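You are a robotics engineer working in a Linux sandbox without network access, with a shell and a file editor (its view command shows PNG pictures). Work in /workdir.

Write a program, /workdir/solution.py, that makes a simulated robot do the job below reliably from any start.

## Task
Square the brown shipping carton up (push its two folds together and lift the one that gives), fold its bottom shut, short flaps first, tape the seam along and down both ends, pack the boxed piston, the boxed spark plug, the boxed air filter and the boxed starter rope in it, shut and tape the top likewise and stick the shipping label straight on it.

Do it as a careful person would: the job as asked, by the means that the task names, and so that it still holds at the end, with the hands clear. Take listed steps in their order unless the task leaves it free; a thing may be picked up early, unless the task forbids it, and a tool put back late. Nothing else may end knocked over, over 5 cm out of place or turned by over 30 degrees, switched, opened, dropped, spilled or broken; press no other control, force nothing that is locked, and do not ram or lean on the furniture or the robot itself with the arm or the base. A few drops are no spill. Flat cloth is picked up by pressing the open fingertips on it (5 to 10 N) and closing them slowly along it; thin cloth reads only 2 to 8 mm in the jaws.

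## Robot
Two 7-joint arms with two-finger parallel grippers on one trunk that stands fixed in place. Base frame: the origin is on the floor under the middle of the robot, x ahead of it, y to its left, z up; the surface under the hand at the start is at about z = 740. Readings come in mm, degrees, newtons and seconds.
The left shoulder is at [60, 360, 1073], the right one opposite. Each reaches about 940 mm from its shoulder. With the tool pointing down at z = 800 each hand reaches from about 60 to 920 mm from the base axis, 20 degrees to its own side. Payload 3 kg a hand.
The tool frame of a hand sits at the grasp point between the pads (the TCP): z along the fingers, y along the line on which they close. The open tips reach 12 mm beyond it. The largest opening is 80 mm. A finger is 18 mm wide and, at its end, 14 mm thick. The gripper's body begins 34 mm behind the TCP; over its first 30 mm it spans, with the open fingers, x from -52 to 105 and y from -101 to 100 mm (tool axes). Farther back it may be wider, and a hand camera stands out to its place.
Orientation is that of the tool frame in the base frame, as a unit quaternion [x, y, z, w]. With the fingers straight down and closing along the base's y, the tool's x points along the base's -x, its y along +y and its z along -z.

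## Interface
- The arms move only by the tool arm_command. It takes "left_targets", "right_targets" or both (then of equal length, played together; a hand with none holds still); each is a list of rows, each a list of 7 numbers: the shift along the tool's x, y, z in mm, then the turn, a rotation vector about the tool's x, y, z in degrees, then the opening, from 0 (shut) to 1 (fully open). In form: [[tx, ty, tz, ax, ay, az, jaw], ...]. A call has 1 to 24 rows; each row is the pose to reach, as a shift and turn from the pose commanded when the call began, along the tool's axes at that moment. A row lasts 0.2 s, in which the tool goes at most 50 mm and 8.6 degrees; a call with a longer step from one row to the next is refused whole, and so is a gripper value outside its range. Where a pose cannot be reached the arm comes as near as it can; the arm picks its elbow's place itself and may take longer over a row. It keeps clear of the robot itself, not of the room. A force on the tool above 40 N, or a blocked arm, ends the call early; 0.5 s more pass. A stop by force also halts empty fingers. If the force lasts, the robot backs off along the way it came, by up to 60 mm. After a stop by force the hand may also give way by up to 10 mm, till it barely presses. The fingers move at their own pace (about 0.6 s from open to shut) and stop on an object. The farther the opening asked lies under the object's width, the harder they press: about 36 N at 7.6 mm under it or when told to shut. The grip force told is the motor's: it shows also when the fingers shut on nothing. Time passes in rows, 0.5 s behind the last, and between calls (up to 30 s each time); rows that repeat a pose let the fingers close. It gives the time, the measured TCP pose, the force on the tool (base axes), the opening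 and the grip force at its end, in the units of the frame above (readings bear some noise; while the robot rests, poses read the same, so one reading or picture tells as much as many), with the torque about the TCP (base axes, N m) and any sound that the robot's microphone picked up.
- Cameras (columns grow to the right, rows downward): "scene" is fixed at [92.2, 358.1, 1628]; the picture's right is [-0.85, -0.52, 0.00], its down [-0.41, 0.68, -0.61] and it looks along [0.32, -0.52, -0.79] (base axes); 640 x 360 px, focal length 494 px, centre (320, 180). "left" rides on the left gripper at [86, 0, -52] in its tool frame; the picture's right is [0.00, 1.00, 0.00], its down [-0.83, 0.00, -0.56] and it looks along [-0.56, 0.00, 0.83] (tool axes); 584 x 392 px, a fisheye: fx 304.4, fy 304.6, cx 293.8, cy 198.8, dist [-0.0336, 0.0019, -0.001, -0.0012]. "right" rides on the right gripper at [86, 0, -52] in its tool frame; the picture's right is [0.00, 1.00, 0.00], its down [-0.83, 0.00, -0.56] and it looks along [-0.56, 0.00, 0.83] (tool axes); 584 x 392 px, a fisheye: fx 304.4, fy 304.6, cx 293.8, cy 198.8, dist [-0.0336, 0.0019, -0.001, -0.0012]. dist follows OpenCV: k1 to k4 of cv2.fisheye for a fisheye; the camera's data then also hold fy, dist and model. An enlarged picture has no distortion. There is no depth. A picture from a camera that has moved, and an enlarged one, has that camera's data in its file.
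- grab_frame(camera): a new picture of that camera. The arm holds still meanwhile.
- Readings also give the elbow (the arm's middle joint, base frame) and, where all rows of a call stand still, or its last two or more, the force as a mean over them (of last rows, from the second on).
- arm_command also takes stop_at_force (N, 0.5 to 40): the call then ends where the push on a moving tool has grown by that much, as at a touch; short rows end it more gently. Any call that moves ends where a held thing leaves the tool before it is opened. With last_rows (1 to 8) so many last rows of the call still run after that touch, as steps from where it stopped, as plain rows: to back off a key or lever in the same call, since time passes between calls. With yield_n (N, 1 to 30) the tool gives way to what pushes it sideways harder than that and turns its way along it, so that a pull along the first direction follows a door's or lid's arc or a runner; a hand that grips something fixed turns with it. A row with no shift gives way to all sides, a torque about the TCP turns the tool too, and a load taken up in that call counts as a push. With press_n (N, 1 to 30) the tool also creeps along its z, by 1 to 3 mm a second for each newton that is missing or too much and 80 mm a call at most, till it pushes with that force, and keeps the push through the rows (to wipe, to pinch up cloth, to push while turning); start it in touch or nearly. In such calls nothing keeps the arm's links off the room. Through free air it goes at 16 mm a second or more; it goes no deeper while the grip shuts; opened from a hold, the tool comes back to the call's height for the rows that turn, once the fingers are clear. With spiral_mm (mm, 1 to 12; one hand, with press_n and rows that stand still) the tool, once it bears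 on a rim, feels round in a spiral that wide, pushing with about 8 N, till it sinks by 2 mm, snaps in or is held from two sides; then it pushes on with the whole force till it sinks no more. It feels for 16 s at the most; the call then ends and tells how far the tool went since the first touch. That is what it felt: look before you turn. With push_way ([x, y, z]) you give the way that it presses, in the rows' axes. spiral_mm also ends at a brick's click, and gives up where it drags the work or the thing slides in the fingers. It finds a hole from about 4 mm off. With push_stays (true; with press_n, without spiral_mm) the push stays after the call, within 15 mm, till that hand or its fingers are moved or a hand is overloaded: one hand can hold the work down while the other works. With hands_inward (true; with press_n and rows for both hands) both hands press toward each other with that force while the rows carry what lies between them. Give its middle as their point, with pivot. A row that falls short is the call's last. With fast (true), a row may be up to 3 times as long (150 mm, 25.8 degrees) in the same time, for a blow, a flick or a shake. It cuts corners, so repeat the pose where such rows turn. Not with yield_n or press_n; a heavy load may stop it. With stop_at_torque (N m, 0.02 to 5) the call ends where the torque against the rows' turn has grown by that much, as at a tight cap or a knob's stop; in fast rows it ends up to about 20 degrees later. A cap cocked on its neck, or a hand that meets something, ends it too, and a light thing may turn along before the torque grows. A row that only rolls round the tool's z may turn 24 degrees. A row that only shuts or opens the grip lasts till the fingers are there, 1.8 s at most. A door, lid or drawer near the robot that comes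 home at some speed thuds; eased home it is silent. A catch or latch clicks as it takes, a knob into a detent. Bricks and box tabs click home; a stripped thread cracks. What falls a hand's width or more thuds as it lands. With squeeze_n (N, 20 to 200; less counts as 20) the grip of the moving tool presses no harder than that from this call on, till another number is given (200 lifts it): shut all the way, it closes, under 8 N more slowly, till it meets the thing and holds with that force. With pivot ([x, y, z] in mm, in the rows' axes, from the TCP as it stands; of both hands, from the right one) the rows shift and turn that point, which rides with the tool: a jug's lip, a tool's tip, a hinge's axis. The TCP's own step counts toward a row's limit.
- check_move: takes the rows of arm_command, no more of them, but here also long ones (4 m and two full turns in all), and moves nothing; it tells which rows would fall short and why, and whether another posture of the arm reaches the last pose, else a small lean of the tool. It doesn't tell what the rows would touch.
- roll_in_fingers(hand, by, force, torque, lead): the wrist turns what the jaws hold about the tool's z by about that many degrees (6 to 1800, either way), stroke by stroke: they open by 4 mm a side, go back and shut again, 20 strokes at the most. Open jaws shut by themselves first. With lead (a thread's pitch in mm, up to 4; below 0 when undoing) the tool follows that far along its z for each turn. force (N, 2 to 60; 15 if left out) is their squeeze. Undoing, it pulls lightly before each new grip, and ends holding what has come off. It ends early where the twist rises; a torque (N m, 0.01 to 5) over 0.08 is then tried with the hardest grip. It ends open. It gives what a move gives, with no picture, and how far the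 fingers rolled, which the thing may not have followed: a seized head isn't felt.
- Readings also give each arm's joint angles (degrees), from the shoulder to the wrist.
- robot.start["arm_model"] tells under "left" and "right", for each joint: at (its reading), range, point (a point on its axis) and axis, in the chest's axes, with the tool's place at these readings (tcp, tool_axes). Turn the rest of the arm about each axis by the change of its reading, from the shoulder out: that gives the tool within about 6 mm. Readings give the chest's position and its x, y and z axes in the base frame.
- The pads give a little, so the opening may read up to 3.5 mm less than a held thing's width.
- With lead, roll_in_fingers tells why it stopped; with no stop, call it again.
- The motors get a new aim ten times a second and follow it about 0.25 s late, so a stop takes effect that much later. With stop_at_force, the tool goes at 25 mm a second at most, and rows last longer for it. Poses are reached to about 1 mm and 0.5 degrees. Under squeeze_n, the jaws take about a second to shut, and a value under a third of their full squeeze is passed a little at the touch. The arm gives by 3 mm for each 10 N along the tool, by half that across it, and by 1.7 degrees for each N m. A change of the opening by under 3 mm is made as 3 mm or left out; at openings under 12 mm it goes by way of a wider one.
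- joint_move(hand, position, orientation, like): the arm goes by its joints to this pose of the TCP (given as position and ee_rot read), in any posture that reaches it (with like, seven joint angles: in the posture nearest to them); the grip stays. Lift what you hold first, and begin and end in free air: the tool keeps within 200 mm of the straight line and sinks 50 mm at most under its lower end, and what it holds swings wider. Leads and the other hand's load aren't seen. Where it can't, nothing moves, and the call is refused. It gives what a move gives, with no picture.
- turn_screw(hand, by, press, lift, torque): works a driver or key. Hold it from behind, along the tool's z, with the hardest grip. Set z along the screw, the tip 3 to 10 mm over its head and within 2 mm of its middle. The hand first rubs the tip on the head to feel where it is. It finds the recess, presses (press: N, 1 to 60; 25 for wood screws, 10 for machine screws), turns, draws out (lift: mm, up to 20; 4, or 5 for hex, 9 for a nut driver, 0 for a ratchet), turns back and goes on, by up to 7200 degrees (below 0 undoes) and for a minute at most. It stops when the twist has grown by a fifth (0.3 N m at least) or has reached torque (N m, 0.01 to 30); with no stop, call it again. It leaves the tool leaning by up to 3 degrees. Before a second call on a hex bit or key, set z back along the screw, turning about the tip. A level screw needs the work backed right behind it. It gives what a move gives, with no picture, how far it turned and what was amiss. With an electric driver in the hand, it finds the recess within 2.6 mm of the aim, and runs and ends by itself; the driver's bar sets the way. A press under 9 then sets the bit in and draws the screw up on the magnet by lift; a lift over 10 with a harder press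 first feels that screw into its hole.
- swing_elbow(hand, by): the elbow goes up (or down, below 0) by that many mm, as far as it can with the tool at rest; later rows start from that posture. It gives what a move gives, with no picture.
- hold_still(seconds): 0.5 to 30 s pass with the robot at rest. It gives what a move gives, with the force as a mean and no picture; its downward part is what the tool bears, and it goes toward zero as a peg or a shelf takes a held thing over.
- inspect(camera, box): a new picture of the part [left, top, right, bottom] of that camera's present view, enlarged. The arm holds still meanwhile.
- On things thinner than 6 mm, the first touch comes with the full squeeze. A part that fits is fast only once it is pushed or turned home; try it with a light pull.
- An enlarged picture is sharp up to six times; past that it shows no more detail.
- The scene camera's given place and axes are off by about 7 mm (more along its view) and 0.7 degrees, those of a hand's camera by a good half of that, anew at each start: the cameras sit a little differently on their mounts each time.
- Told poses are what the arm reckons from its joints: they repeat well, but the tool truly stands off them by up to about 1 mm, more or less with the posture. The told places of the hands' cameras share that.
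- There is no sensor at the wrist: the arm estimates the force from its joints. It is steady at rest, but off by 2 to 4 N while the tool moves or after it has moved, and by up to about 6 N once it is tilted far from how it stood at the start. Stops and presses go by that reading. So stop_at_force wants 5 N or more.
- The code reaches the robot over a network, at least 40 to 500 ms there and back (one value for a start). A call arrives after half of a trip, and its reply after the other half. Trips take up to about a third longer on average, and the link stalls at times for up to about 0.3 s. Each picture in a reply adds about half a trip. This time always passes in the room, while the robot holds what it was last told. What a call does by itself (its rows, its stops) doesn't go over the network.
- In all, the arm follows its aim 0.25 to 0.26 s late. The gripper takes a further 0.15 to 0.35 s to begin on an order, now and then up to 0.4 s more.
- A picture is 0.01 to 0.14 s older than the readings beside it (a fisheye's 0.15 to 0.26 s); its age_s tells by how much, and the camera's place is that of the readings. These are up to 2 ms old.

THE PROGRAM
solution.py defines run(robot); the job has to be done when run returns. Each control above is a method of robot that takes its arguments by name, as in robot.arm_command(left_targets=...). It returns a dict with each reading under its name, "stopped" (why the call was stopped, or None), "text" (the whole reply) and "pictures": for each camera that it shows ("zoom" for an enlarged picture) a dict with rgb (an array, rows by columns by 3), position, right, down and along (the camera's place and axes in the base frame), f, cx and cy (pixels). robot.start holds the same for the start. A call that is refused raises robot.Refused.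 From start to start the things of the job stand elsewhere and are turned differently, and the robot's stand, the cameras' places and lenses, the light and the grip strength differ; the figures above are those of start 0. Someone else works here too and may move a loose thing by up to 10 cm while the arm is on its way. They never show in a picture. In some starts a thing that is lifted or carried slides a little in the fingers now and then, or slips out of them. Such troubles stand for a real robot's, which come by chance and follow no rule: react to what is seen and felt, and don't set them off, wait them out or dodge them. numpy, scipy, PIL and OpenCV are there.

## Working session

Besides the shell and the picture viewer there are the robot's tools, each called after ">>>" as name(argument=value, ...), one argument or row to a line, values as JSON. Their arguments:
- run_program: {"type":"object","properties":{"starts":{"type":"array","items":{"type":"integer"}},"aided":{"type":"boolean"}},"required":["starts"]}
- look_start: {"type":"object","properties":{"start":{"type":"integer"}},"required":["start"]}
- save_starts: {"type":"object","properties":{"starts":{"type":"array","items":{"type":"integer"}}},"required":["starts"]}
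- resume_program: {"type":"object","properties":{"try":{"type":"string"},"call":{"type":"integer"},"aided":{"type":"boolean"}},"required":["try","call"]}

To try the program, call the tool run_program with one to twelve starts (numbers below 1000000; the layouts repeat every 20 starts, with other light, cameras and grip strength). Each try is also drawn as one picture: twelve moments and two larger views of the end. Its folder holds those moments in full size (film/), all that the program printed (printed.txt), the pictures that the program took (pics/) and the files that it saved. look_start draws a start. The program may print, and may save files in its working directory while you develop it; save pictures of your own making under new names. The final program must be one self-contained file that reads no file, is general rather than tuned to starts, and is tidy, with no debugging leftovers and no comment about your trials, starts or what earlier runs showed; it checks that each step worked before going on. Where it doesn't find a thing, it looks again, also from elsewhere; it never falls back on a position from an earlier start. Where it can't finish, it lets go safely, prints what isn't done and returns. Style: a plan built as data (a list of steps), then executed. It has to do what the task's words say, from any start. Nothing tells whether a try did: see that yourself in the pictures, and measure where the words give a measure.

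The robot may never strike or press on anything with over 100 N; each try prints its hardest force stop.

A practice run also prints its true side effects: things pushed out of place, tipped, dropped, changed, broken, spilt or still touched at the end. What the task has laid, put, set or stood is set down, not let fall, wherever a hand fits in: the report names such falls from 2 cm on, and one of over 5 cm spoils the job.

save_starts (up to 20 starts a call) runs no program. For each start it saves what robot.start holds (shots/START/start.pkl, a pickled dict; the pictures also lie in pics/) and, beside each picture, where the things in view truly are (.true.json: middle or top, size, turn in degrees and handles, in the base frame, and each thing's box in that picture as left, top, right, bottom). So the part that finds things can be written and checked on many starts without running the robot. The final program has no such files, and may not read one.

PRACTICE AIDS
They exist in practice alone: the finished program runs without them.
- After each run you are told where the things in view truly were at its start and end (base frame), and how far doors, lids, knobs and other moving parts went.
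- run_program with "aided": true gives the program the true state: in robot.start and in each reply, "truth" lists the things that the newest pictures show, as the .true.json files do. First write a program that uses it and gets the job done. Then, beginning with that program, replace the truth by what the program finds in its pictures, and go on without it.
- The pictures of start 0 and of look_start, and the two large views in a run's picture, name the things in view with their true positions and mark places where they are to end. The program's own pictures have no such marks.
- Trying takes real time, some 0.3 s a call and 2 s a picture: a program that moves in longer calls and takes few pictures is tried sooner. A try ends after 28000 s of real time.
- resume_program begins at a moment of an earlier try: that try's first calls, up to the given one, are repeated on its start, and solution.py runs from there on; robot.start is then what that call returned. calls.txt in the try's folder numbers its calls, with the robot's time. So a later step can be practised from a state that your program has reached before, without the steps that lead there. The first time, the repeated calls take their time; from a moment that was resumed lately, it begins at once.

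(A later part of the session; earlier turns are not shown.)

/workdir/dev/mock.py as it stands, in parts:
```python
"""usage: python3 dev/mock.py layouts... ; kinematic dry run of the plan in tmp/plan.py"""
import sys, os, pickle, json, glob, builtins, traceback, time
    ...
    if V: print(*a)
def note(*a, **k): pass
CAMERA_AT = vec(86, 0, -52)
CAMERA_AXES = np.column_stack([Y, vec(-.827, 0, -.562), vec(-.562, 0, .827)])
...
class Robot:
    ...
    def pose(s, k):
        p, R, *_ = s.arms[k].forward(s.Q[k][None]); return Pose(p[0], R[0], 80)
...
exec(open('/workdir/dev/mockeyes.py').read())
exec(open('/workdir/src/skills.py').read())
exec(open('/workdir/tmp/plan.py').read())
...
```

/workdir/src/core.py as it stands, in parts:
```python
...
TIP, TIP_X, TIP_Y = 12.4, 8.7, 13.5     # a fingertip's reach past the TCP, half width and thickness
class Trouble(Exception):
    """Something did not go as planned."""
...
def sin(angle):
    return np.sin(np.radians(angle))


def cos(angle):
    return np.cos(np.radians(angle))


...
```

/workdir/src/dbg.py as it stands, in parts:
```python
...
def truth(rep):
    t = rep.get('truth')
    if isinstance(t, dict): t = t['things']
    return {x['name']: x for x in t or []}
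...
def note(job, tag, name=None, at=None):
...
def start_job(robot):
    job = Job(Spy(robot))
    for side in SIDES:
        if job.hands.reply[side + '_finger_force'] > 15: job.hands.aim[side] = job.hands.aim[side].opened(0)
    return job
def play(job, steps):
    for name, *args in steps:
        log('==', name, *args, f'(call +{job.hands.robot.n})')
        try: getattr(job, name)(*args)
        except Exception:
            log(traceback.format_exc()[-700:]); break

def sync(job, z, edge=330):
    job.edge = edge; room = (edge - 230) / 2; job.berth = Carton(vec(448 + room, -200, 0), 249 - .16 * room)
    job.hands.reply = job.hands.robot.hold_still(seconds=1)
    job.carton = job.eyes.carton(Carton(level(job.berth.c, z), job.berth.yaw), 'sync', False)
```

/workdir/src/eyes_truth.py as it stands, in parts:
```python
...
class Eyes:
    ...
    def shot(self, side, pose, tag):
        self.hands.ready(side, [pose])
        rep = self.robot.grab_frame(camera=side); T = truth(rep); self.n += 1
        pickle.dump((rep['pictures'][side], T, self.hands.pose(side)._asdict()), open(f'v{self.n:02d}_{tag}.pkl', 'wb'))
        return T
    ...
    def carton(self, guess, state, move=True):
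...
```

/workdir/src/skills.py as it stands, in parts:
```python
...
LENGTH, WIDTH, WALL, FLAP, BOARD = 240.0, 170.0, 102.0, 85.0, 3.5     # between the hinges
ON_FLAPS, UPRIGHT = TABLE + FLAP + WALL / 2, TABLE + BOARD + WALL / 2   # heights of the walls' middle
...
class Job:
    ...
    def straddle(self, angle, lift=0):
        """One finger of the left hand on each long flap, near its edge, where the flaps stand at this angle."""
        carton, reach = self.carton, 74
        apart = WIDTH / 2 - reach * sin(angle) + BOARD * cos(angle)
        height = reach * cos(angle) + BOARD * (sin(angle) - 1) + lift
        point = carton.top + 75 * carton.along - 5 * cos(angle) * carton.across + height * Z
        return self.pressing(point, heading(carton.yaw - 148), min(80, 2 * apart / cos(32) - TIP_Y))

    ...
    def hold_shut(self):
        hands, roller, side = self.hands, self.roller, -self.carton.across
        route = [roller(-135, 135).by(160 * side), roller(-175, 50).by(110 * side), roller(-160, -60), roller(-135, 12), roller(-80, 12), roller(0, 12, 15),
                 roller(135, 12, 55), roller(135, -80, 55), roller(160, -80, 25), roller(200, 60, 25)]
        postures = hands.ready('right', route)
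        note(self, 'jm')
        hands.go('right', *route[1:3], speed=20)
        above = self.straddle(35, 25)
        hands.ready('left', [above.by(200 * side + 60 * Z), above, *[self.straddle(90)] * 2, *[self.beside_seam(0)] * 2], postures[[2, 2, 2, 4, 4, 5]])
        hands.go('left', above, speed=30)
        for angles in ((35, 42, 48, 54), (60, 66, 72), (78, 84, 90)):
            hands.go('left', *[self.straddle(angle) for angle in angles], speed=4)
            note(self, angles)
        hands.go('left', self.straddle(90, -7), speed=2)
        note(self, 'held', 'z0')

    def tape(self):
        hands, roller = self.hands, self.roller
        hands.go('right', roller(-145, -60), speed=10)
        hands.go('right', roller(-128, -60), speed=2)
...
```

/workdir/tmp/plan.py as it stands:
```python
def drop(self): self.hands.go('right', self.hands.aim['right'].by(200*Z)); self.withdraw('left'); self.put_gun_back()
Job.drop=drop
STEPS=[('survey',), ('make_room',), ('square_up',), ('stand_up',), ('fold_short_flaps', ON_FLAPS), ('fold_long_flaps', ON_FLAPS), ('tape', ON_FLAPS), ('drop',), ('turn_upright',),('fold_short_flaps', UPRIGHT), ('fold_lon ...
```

```bash
cd /workdir; dev/lg 100 210
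```

```text
runs/035_start3
   saw sync off [-6.5  5. ] 10.0 [410.0, -166.0, 876.0] -109 90 bb=43 fb=37 rb=88 rw=89
== hold_shut (call +2)
   jm right [ -35.   37.   85.   94.   28.  104. -103.]
[254] jm | r d[0. 0. 0.] F[1.4 0.5 0.6] w21.8 | [410.0, -166.0, 876.0] -109 90 bb=43 fb=37 lb=87 lw=89 rb=88
   jm left [ 59.  -2.  10. 126.   7.  31. -13.]
[265] (35, 42, 48, 54) | l d[-0.9 -0.3  2.2] F[-1.4  0.7  4.6] w51.1 | r d[-1.  -0.9 -1. ] F[ 0.7 -0.3 -2. ] w21.8 | [414.0, -166.0, 876.0] -108 90 bb=56 fb=50 lb=88 lw=89 rb=88 rw=89
[267] (60, 66, 72) | l d[-0.5 -0.4  5.2] F[-1.8  0.8  8.1] w22.9 | r d[-1.1 -0.8 -1. ] F[ 0.7 -0.3 -2.1] w21.8 | [424.0, -167.0, 876.0] -107 90 bb=62 fb=63 lb=89 lw=88 rb=89 rw=88
[269] (78, 84, 90) | l d[ 2.7 -0.9 22.2] F[-0.8  1.9 30.4] w21.1 | r d[-1.4 -0.5 -0.8] F[ 0.7 -0.2 -2. ] w21.8 | [426.0, -168.0, 876.0] -107 90 bb=63 fb=68 lb=89 lw=88 rb=89 rw=88
[271] held | l d[ 3.1 -0.9 21. ] F[ 0.8  3.8 31.8] w17.4 | r d[-1.3 -0.5 -0.8] F[ 0.8 -0.3 -2. ] w21.8 | [423.0, -167.0, 876.0] -107 90 bb=62 fb=76 lb=89 lw=88 rb=89 rw=88
== tape (call +16)
[275] on wall | l d[ 2.7 -1.2 21. ] F[ 0.3  2.7 31.7] w17.4 | r d[-0.9  1.2  0. ] F[ 4.4  7.3 -2.6] w22.2 | [422.0, -167.0, 877.0] -107 90 bb=62 fb=76 lb=89 lw=88 rb=89 rw=88
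   > heard: rip, rip
[282] on top | l d[ 2.4 -1.2 20.9] F[-0.3  1.4 32.6] w17.0 | r d[-0.6  2.8  2. ] F[ 3.6 10.1  3.2] w26.6 | [422.0, -167.0, 877.0] -107 90 bb=62 fb=76 lb=89 rb=89 rw=88
[288] aside | l d[ 0.8 -0.8  5. ] F[ 0.3  0.3 10.6] w30.3 | r d[-1.6  0.4  0.8] F[2.1 5.4 2.2] w34.4 | [350.0, -134.0, 876.0] -96 90 bb=19 fb=90 lb=90 lw=88 rb=90 rw=88
   > heard: snap
[299] end | l d[ 0.7 -0.7  1.2] F[ 3.8 -6.3  2.4] w30.0 | r d[-3.3  0.  -0. ] F[-0.2  6.6  0.6] w27.4 | [359.0, -101.0, 876.0] -137 90 bb=-40 fb=77 lb=89 lw=88 rb=88 rw=88
[303] corner | l d[ 0.6 -0.6  1.3] F[ 3.  -6.   3.7] w30.0 | r d[-3.8  0.   1.8] F[-1.2  3.4  6.2] w27.4 | [359.0, -101.0, 876.0] -137 90 bb=-59 fb=77 lb=89 lw=88 rb=88 rw=88
[306] down | l d[-0.1  0.   0.7] F[ 2.8 -4.5  3.2] w30.3 | r d[-3.5 -0.2  4.4] F[ 0.3  1.2 14.7] w35.1 | [358.0, -100.0, 876.0] -137 90 bb=-81 fb=77 lb=89 lw=88 rb=88 rw=88
[310] 45 | l d[-0.2 -0.2  0.7] F[ 3.2 -5.1  2.9] w30.0 | r d[-3.7 -0.3  4.6] F[-1.5  0.3 15.2] w37.0 | [358.0, -101.0, 876.0] -137 90 bb=-81 fb=77 lb=89 lw=88 rb=88 rw=88
[312] 38 | l d[-0.1 -0.5  1.2] F[ 2.7 -6.   2.7] w30.0 | r d[-3.4  0.5  5.5] F[-3.9  2.9 16.5] w38.9 | [359.0, -101.0, 876.0] -137 90 bb=-78 fb=77 lb=89 lw=88 rb=88 rw=88
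[314] 30 | l d[ 0.1 -0.8  1.1] F[ 3.5 -5.3  2.1] w30.0 | r d[-3.3  0.8  6.1] F[-2.7  1.  19.2] w41.4 | [359.0, -101.0, 876.0] -137 90 bb=-78 fb=77 lb=89 lw=88 rb=88 rw=88
[317] 20 | l d[ 0.7 -0.3  2.4] F[ 6.4 -2.   4.7] w29.2 | r d[-5.3 -0.9  6.9] F[-8.6 -4.5 25.2] w43.7 | [359.0, -101.0, 876.0] -137 90 bb=-46 fb=76 lb=95 lw=88 rb=88 rw=88
[317] cut | l d[ 0.7 -0.3  2.4] F[ 6.4 -2.   4.7] w29.2 | r d[-5.3 -0.9  6.9] F[-8.6 -4.5 25.2] w43.7 | [359.0, -101.0, 876.0] -137 90 bb=-46 fb=76 lb=95 lw=88 rb=88 rw=88
[320] off | l d[-4.2 -9.8  7.8] F[ -0.3 -23.6   9.5] w30.0 | r d[-2.7  8.4  2.7] F[ 5.5 28.7  1.7] w45.5 | [360.0, -109.0, 876.0] -139 90 bb=-46 fb=72 lb=89 lw=90 rb=89 rw=90
```

```bash
cd /workdir; python3 - <<'E'
s=open('src/skills.py').read()
s=s.replace("apart = WIDTH / 2 - reach * sin(angle) + BOARD * cos(angle)","apart = WIDTH / 2 - reach * sin(angle - 6) + BOARD * cos(angle)")
s=s.replace("- 5 * cos(angle) * carton.across","- 3 * cos(angle) * carton.across").replace("min(80, 2 * apart / cos(32) - TIP_Y)","min(80, 2 * apart / cos(32))")
s=s.replace("        note(self, 'held', 'z0')\n","""        note(self, 'held', 'z0')
        shot(self, 'left', 'held')
        if hands.pose('left').p[2] > self.straddle(90).p[2] + 4:
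            raise Trouble('the long flaps do not lie flat')
""")
open('src/skills.py','w').write(s)
open('src/dbg.py','a').write('''def shot(job, side, name):
    rep = job.hands.robot.grab_frame(camera=side); Image.fromarray(rep['pictures'][side]['rgb']).save(name + '.png')
    T = truth(rep); T.update(truth(job.hands.robot.grab_frame(camera='scene')))
    pickle.dump((rep['pictures'][side], T, job.hands.pose(side)._asdict()), open(f'w_{name}.pkl', 'wb'))
''')
s=open('dev/mock.py').read().replace("def note(*a, **k): pass","def note(*a, **k): pass\nshot = note"); open('dev/mock.py','w').write(s)
E
cat > tmp/r.py <<'E'
def resync(job): job.carton = job.eyes.carton(job.carton, 'sync', False)
Job.resync = resync
def run(robot):
    job = start_job(robot); sync(job, ON_FLAPS)
    play(job, [('hold_shut',), ('resync',), ('tape',)])
E
src/mk eyes_truth.py tmp/r.py
```

```text
ok
```

>>> resume_program(
  try="031_start3",
  call=136,
  aided=true,
)

```text
start 3: the program ran to its end; ended at 323 s after 50 calls; force stops 0; side effects: parcel front bottom is still touched; parcel gun is still touched; picture: runs/036_start3/film.png
truly, at the start (base frame, mm): brown shipping carton middle [505.0, -54.0, 742.0], turned -82.0 degrees; boxed piston middle [410.0, 161.0, 768.0], turned -121.0 degrees; brown shipping carton inside top [461.0, -61.0, 828.0], turned -82.0 degrees; boxed spark plug middle [430.0, 283.0, 753.0], turned 68.0 degrees; boxed air filter middle [533.0, 198.0, 757.0], turned -176.0 degrees; boxed starter rope middle [553.0, 120.0, 755.0], turned 91.0 degrees; shipping label middle [633.0, 239.0, 815.0], turned -87.0 degrees; brown shipping carton back top flap middle [623.0, -209.0, 752.0], turned to 0.0 degrees (shut 90.0, open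 0.0); brown shipping carton back wall middle [530.0, -222.0, 752.0], turned to 178.0 degrees (shut 90.0, open 0.0); label feeder middle [659.0, 240.0, 777.0], turned -87.0 degrees; brown shipping carton front top flap middle [598.0, -41.0, 742.0], turned to 0.0 degrees (shut 90.0, open 0.0); brown shipping carton back bottom flap middle [437.0, -236.0, 752.0], turned to 0.0 degrees (shut 90.0, open 0.0); brown shipping carton left top flap middle [589.0, -7.0, 749.0], turned to 0.0 degrees (shut 90.0, open 0.0); brown shipping carton left wall middle [500.0, -19.0, 749.0], turned to 2.0 degrees (shut 90.0, open 0.0); brown shipping carton front bottom flap middle [413.0, -68.0, 742.0], turned to 0.0 degrees (shut 90.0, open 0.0); brown shipping carton left bottom flap middle [411.0, -32.0, 749.0], turned to 0.0 degrees (shut 90.0, open 0.0)
truly, at the end (base frame, mm): brown shipping carton middle [412.0, -143.0, 876.0], turned -99.0 degrees; boxed piston middle [410.0, 161.0, 768.0], turned -121.0 degrees; brown shipping carton inside top [497.0, -156.0, 921.0], turned -99.0 degrees; boxed spark plug middle [430.0, 283.0, 753.0], turned 68.0 degrees; boxed air filter middle [533.0, 198.0, 757.0], turned -176.0 degrees; boxed starter rope middle [553.0, 120.0, 755.0], turned 91.0 degrees; shipping label middle [633.0, 239.0, 815.0], turned -87.0 degrees; brown shipping carton front bottom flap middle [454.0, -150.0, 927.0], turned to 90.3 degrees (shut 90.0, open 0.0); red tape gun middle [442.0, -360.0, 1008.0], turned 67.0 degrees; brown shipping carton right bottom flap middle [487.0, -238.0, 923.0], turned to 90.0 degrees (shut 90.0, open 0.0); brown shipping carton back bottom flap middle [540.0, -169.0, 927.0], turned to 90.1 degrees (shut 90.0, open 0.0);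 brown shipping carton right wall middle [479.0, -280.0, 876.0], turned to 87.8 degrees (shut 90.0, open 0.0); brown shipping carton left bottom flap middle [507.0, -82.0, 923.0], turned to 90.0 degrees (shut 90.0, open 0.0); brown shipping carton back wall middle [582.0, -176.0, 876.0], turned to 92.2 degrees (shut 90.0, open 0.0); brown shipping carton front top flap middle [411.0, -143.0, 783.0], turned to -0.8 degrees (shut 90.0, open 0.0); brown shipping carton left wall middle [515.0, -39.0, 876.0], turned to 87.8 degrees (shut 90.0, open 0.0)
truly, parts that move: brown shipping carton back top flap turns from 90 (shut) to 0 (open) degrees: 0 at the start, 0 to 0.9 on the way, 0.7 at the end; brown shipping carton back wall turns from 90 (shut) to 0 (open) degrees: 178 at the start, 90.6 to 178 on the way, 92.2 at the end; brown shipping carton front top flap turns from 90 (shut) to 0 (open) degrees: 0 at the start, -1.3 to 1.6 on the way, -0.8 at the end; brown shipping carton back bottom flap turns from 90 (shut) to 0 (open) degrees: 0 at the start, 0 to 90.3 on the way, 90.1 at the end; brown shipping carton left top flap turns from 90 (shut) to 0 (open) degrees: 0 at the start, 0 to 0 on the way, -0 at the end; brown shipping carton left wall turns from 90 (shut) to 0 (open) degrees: 2 at the start, 2 to 89.4 on the way, 87.8 at the end; brown shipping carton front bottom flap turns from 90 (shut) to 0 (open) degrees: 0 at the start, 0 to 90.3 on the way, 90.3 at the end; brown shipping carton left bottom flap turns from 90 (shut) to 0 (open) degrees: 0 at the start, 0 to 90 on the way, 90 at the end
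```

```bash
cd /workdir; dev/lg 100 210 | sed 's/ lw=[0-9]*//; s/ rw=[0-9]*//'
```

```text
runs/036_start3
   saw sync off [-6.5  5. ] 10.0 [410.0, -166.0, 876.0] -109 90 bb=43 fb=37 rb=88
== hold_shut (call +2)
   jm right [ -36.   37.   85.   95.   28.  104. -103.]
[254] jm | r d[0. 0. 0.] F[ 1.3  0.6 -0.2] w21.8 | [410.0, -166.0, 876.0] -109 90 bb=43 fb=37 lb=87 rb=88
[267] (35, 42, 48, 54) | l d[-0.5  0.1  0.6] F[-0.3 -0.5  2.6] w76.2 | r d[-0.9  0.1 -1.3] F[ 2.3 -1.6 -1.7] w21.8 | [410.0, -167.0, 876.0] -109 90 bb=52 fb=49 lb=88 rb=88
[269] (60, 66, 72) | l d[-0.5 -0.3  3.8] F[-2.1 -1.   3.6] w43.3 | r d[-1.   0.1 -1.2] F[ 2.3 -1.5 -1.7] w21.8 | [412.0, -165.0, 876.0] -108 90 bb=69 fb=66 lb=89 rb=89
[271] (78, 84, 90) | l d[-0.3 -0.6  5.2] F[-0.8 -2.1  7.5] w26.6 | r d[-1.   0.1 -1.2] F[ 2.3 -1.5 -1.7] w21.8 | [411.0, -164.0, 876.0] -107 90 bb=85 fb=84 lb=90 rb=90
[273] held | l d[-0.4 -0.7  4.9] F[-0.9 -2.2  7.3] w26.6 | r d[-1.   0.2 -1.2] F[ 2.3 -1.6 -1.7] w21.8 | [411.0, -164.0, 876.0] -107 90 bb=90 fb=90 lb=90 rb=90
== resync (call +18)
   saw sync off [1.5 2. ] 2.0 [411.0, -164.0, 876.0] -107 90 bb=90 fb=90 lb=90
== tape (call +19)
[278] on wall | l d[-0.6 -1.1  4.7] F[-0.6 -3.7  6.7] w26.6 | r d[-0.3  2.2 -0.7] F[ 4.5  7.  -2.6] w21.8 | [411.0, -165.0, 876.0] -107 90 bb=90 fb=90 lb=90
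   > heard: rip, rip, rip, rip
   > heard: rip
[285] on top | l d[-0.9 -1.1  4.4] F[-0.6 -3.6  6.5] w26.6 | r d[-0.5  1.1  3.3] F[ 2.   4.8 12.1] w21.8 | [410.0, -165.0, 876.0] -107 90 bb=90 fb=90 lb=90
[290] aside | l d[0.4 0.2 5.7] F[ 0.2 -0.3 11.7] w30.0 | r d[-0.4  1.   3.1] F[ 2.5  3.2 11.4] w21.8 | [411.0, -165.0, 876.0] -107 90 bb=90 fb=90 lb=90
   > heard: rip, rip
   > heard: rip, rip
[301] end | l d[0.2 0.1 5.7] F[-0.7  0.5 12.6] w30.0 | r d[-1.3  0.5 -1. ] F[ 3.3  3.4 -0.1] w22.6 | [410.0, -165.0, 876.0] -107 90 bb=90 fb=90 lb=90
   > heard: rip
[305] corner | l d[0.8 0.6 5.7] F[ 1.3 -0.1 11.4] w30.0 | r d[-2.  -3.   1.3] F[-1.6 -9.4 10.4] w21.8 | [411.0, -164.0, 876.0] -107 90 bb=90 fb=90 lb=90 rb=90
[308] down | l d[1.6 2.4 5.8] F[ 1.2  6.7 11.7] w30.3 | r d[-0.9 -5.4  5.1] F[  1. -18.  22.] w28.1 | [412.0, -143.0, 876.0] -99 90 bb=90 fb=90 lb=90 rb=90
[312] 45 | l d[0.6 0.1 5.7] F[-1.8  1.6  9.4] w30.3 | r d[-1.8  0.3 -0.9] F[ 1.1  0.9 -3.6] w23.3 | [412.0, -143.0, 876.0] -99 90 bb=90 fb=90 lb=90 rb=90
[314] 38 | l d[0.5 0.1 5.7] F[-1.1  0.3  8.5] w30.3 | r d[-1.5 -0.  -0.8] F[ 1.1 -0.8 -3.2] w22.9 | [412.0, -143.0, 876.0] -99 90 bb=90 fb=90 lb=90 rb=90
[316] 30 | l d[0.5 0.  5.7] F[-2.2  0.9  9.6] w30.3 | r d[-0.4  0.3 -1. ] F[ 1.1 -0.1 -3.5] w22.6 | [412.0, -143.0, 876.0] -99 90 bb=90 fb=90 lb=90 rb=90
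[319] 20 | l d[0.4 0.  5.7] F[-2.5  1.8 10.4] w30.3 | r d[-1.5 -0.  -0.6] F[-0.2  0.1 -3.4] w22.2 | [412.0, -143.0, 876.0] -99 90 bb=90 fb=90 lb=90 rb=90
[319] cut | l d[0.4 0.  5.7] F[-2.5  1.8 10.4] w30.3 | r d[-1.5 -0.  -0.6] F[-0.2  0.1 -3.4] w22.2 | [412.0, -143.0, 876.0] -99 90 bb=90 fb=90 lb=90 rb=90
[322] off | l d[ 0.4 -0.1  5.7] F[-1.4  1.1  9.4] w30.3 | r d[-1.6 -0.3 -0.9] F[ 1.3  2.5 -2.6] w22.2 | [412.0, -143.0, 876.0] -99 90 bb=90 fb=90 lb=90 rb=90
```

```bash
cd /workdir && ls runs | tail -5 && ls runs/036_start3 && dev/mv 3 1 z1 z2 z3 z4 held
```

```text
032_start3
033_start3
034_start3
035_start3
036_start3
calls.txt
film
film.png
held.png
log.txt
pics
printed.txt
solution.py
w_held.pkl
z0.png
z1.png
z2.png
z3.png
z4.png
```

```bash
cd /workdir && cat src/core.py
```

```text
"""Erects a shipping carton, packs it, tapes it shut and labels it. Lengths in mm, angles in degrees."""
from collections import namedtuple

import cv2
import numpy as np
from scipy.ndimage import map_coordinates
from scipy.optimize import least_squares
from scipy.spatial.distance import cdist
from scipy.spatial.transform import Rotation

# ---------------------------------------------------------------- geometry

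X, Y, Z = np.eye(3)
SIDES = ('left', 'right')
TABLE = 740.0
TIP, TIP_X, TIP_Y = 12.4, 8.7, 13.5     # a fingertip's reach past the TCP, half width and thickness


class Trouble(Exception):
    """Something did not go as planned."""


def vec(*values):
    return np.array(values, float)


def unit(v):
    return v / np.linalg.norm(v)


def sin(angle):
    return np.sin(np.radians(angle))


def cos(angle):
    return np.cos(np.radians(angle))


def heading(yaw):
    return vec(cos(yaw), sin(yaw), 0)


def yaw_of(v):
    return np.degrees(np.arctan2(v[1], v[0]))


def wrap(angle, period=360):
    return (angle + period / 2) % period - period / 2


def level(p, z):
    return vec(p[0], p[1], z)


def turn(axis, angle):
    return Rotation.from_rotvec(unit(axis) * np.radians(angle)).as_matrix()


def tool_axes(along, camera):
    """Orientation with the fingers along one direction and the camera's side toward another."""
    z = unit(along)
    x = unit(camera - z * (camera @ z))
    return np.column_stack([x, np.cross(z, x), z])


class Pose(namedtuple('Pose', 'p R jaw')):
    """Place, orientation and opening of a hand."""

    def by(self, shift):
        return self._replace(p=self.p + shift)

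    def at(self, z):
        return self._replace(p=level(self.p, z))

    def opened(self, jaw):
        return self._replace(jaw=jaw)

    def gap(self, other):
        return np.linalg.norm(other.p - self.p), np.degrees(Rotation.from_matrix(self.R.T @ other.R).magnitude())

    def toward(self, other, steps):
        twist = Rotation.from_matrix(self.R.T @ other.R).as_rotvec()
        return [Pose(self.p + k * (other.p - self.p), self.R @ Rotation.from_rotvec(k * twist).as_matrix(), other.jaw)
                for k in np.arange(1, steps + 1) / steps]


class Thing(namedtuple('Thing', 'c yaw size')):
    """An upright box: its middle, the heading of its length, and its size."""

    @property
    def axes(self):
        return turn(Z, self.yaw)

    def part(self, offset, size):
        return Thing(self.c + self.axes @ offset, self.yaw, size)

    def outline(self):
        k = np.linspace(-.5, .5, 9)
        rim = np.array([(a, b, .5) for a in k for b in k if .5 in (abs(a), abs(b))])
        return self.c + rim * self.size @ self.axes.T

    def clearance(self, points):
        """The least level distance to those points that are higher than the box's bottom."""
        local = (points - self.c) @ self.axes
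        return np.min((abs(local[:, :2]) - self.size[:2] / 2).max(1), initial=99, where=local[:, 2] > -self.size[2] / 2)


def steps_between(a, b, mm, degrees):
    length, angle = a.gap(b)
    return int(np.ceil(max(1, length / mm, angle / degrees)))


def on_wall(point, normal, back, tilt, jaw):
    """Both fingertips set edge-on against a wall, the hand coming from `back` and leaning off the wall by tilt."""
    R = tool_axes(-back * cos(tilt) - normal * sin(tilt), normal * cos(tilt) - back * sin(tilt))
    return Pose(point - R @ vec(TIP_X * np.clip((tilt - 90) / 5, -1, 1), 0, TIP), R, jaw)


# ---------------------------------------------------------------- arms

class Arm:
    """Kinematics of one arm for many postures at once; foretells how it follows a path."""

    def __init__(self, start, side):
        model, chest = start['arm_model'][side], vec(*start['chest position'])
        self.at = vec(*model['at'])
        self.low, self.high = np.array(model['range'], float).T
        self.points = np.array(model['point']) + chest
        self.axes = np.array([unit(vec(*axis)) for axis in model['axis']])
        self.tcp, self.R = vec(*model['tcp']) + chest, np.array(model['tool_axes']).T
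        self.forearm = (self.points[4] - self.points[3]) @ self.axes[4]

    def forward(self, Q):
        R, shift, points, axes = np.tile(np.eye(3), (len(Q), 1, 1)), 0, [], []
        for i in range(7):
            points.append(R @ self.points[i] + shift)
            axes.append(R @ self.axes[i])
            R = R @ Rotation.from_rotvec(np.radians(Q[:, i:i + 1] - self.at[i]) * self.axes[i]).as_matrix()
            shift = points[-1] - R @ self.points[i]
        return R @ self.tcp + shift, R @ self.R, np.stack(points, 1), np.stack(axes, 1)

    def step(self, Q, pose, damping=1e-5):
        p, R, points, axes = self.forward(Q)
        error = np.c_[(pose.p - p) / 1000, Rotation.from_matrix(pose.R @ R.transpose(0, 2, 1)).as_rotvec()]
        J = np.concatenate([np.cross(axes, p[:, None] - points) / 1000, axes], 2)
        change = np.degrees(J @ np.linalg.solve(J.transpose(0, 2, 1) @ J + damping * np.eye(6), error[..., None]))[..., 0]
        size = abs(change).max(1)
        return Q + change * np.minimum(1, 25 / (size + 1e-9))[:, None], size

    def balls(self, Q):
        """The links as balls: centres (posture, ball, xyz) and radii."""
        p, R, points, axes = self.forward(Q)
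        rods = [(points[:, 1], points[:, 2], 68, 5), (points[:, 3] - 40 * axes[:, 3], points[:, 3] + 40 * axes[:, 3], 60, 2),
                (points[:, 4] - self.forearm * axes[:, 4], points[:, 4], 60, 7),
                (points[:, 4] - 45 * axes[:, 5], points[:, 4] + 45 * axes[:, 5], 55, 2),
                (p + R @ vec(0, 0, -245), p + R @ vec(0, 0, -125), 50, 3),
                (p + R @ vec(0, -72, -68), p + R @ vec(0, 72, -68), 34, 4),
                (p + R @ vec(-40, 0, -64), p + R @ vec(96, 0, -64), 24, 3)]
        centres = [a + k * (b - a) for a, b, _, n in rods for k in np.linspace(0, 1, n)]
        return np.stack(centres, 1), np.repeat([rod[2] for rod in rods], [rod[3] for rod in rods])

    def comfort(self, Q, other):
        """Margin to joint ends, wrist singularity, table, side wall, mast and the other arm's balls."""
        centres, radii = self.balls(Q)
        elbow, wrist = centres[:, 5:7].mean(1), centres[:, 14:16]
        margins = [np.minimum(Q - self.low, self.high - Q).min(1), Q[:, 5] - 3, (elbow[:, 2] - 1020) / 4,
                   (480 - elbow[:, 1]) / 3, (wrist[..., 2].min(1) - 820) / 2,
                   (np.hypot(centres[..., 0], centres[..., 1]) - radii - 60).min(1) / 3]
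        if other is not None:
            apart = cdist(centres.reshape(-1, 3), other).reshape(len(Q), len(radii), -1) - radii[:, None] - radii
            margins.append(apart.min((1, 2)) / 2)
        return np.min(margins, 0)

    def follow(self, Q, path, others):
        """Postures at the path's poses, with the least and the mean comfort on the way."""
        trace, margins = [Q], [self.comfort(Q, others[0])]
        for a, b, before, after in zip(path, path[1:], others, others[1:]):
            n = steps_between(a, b, 25, 6)
            for k, pose in enumerate(a.toward(b, n), 1):
                Q, size = self.step(Q, pose)
                Q, rest = self.step(Q, pose)
                other = None if before is None or after is None else before + (after - before) * k / n
                margins.append(np.min([self.comfort(Q, other), 45 - 1.2 * size, 40 - 10 * rest], 0))
            trace.append(Q)
        return np.stack(trace, 1), np.min(margins, 0), np.mean(margins, 0)

    def best_posture(self, path, now, others):
        Q = np.random.default_rng(0).uniform([-70, -20, -70, 70, -130, 10, -190], [70, 50, 70, 160, 130, 150, 100], (120, 7))
        for i in range(30):
            Q, size = self.step(Q, path[0], 1e-2 if i < 15 else 1e-5)
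            Q = np.clip(Q, self.low, self.high)
        Q = Q[size < .1]
        if not len(Q):
            return None, -99
        traces, least, mean = self.follow(Q, path, others)
        best = np.argmax(np.minimum(least, 22) + .05 * mean - .015 * abs(Q[:, 2]) - .015 * abs(Q - now).max(1))
        return traces[best], least[best]


class Hands:
    """Moves the hands along poses given in the base frame."""

    def __init__(self, robot):
        self.robot, self.reply = robot, robot.start
        self.arms = {side: Arm(robot.start, side) for side in SIDES}
        self.aim = {side: self.pose(side) for side in SIDES}

    def pose(self, side):
        R = Rotation.from_quat(self.reply[side + '_ee_rot']).as_matrix()
        return Pose(vec(*self.reply[side + '_position']), R, self.reply[side + '_gripper_width'])

    def force(self, side):
        return vec(*self.reply[side + '_wrist_force'])

    def joints(self, side):
        return vec(*self.reply[side + '_joint angles'])

    def adopt(self, side):
        self.aim[side] = self.pose(side).opened(self.aim[side].jaw)

    def move(self, speed=45, spin=8, touch=None, loose=False, **paths):
        """Plays the hands' paths together, at most `speed` mm and `spin` degrees a row.

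        With `touch` (N) the move ends at a contact and tells so. With `loose` it goes on where
        something leaves the fingers. Any other stop is Trouble.
        """
        sides = list(paths)
        rows, last = [], [self.aim[side] for side in sides]
        for poses in zip(*paths.values()):
            n = max(steps_between(a, b, speed, spin) for a, b in zip(last, poses))
            rows += zip(*(a.toward(b, n) for a, b in zip(last, poses)))
            last = poses
        while rows:
            starts = [self.aim[side] for side in sides]
            n = next((i for i, row in enumerate(rows[:24]) if any(a.gap(b)[1] > 150 for a, b in zip(starts, row))), 24)
            call, rows = rows[:n], rows[n:]
            args = {'stop_at_force': touch} if touch else {}
            for side, start, poses in zip(sides, starts, zip(*call)):
                args[side + '_targets'] = [np.r_[start.R.T @ (q.p - start.p), Rotation.from_matrix(start.R.T @ q.R).as_rotvec(degrees=True),
                                                 np.clip(q.jaw / 80, 0, 1)].tolist() for q in poses]
                self.aim[side] = poses[-1]
            self.reply = self.robot.arm_command(**args)
            why = self.reply['stopped'] or ('out of reach' if 'out of reach' in self.reply['text'] else None)
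            if why:
                for side in sides:
                    self.adopt(side)
                if touch and 'as much as was asked' in why:
                    return True
                if not (loose and 'left the tool' in why):
                    raise Trouble(why)
                rest = [call[-1]] + rows
                return self.move(speed, spin, touch, loose, **dict(zip(sides, zip(*rest))))
        return False

    def go(self, side, *path, **options):
        return self.move(**{side: path}, **options)

    def both(self, *pairs, **options):
        return self.move(**dict(zip(SIDES, zip(*pairs))), **options)

    def shift(self, side, by, **options):
        return self.go(side, self.aim[side].by(by), **options)

    def set_jaw(self, side, jaw, rows=4):
        self.go(side, *[self.aim[side].opened(jaw)] * rows, loose=True)

    def ready(self, side, path, partner=None):
        """Brings a raised hand to the path's first pose, in a posture from which the arm can follow the rest.

        `partner` gives the other arm's postures along the path, if that moves too. Returns this arm's.
        """
        other = SIDES[side == 'left']
        arm, now = self.arms[side], self.joints(side)
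        standing = self.arms[other].balls(self.joints(other)[None])[0][0]
        others = [standing] * len(path) if partner is None else list(self.arms[other].balls(partner)[0])
        traces, least, _ = arm.follow(now[None], [self.aim[side], *path], [standing, *others])
        trace, direct = traces[0, 1:], least[0]
        if direct < 14:
            better, margin = arm.best_posture(path, now, others)
            if max(direct, margin) < 0:
                raise Trouble(f'the {side} arm has no posture for this')
            if margin > direct + 3:
                trace = better
                self.reply = self.robot.joint_move(hand=side, position=path[0].p.tolist(), like=trace[0].tolist(),
                                                   orientation=Rotation.from_matrix(path[0].R).as_quat().tolist())
                self.adopt(side)
                if self.reply['stopped']:
                    raise Trouble(self.reply['stopped'])
        if abs(self.aim[side].jaw - path[0].jaw) > 1 or max(self.aim[side].gap(path[0])) > 2:
            self.go(side, path[0])
        return trace
```

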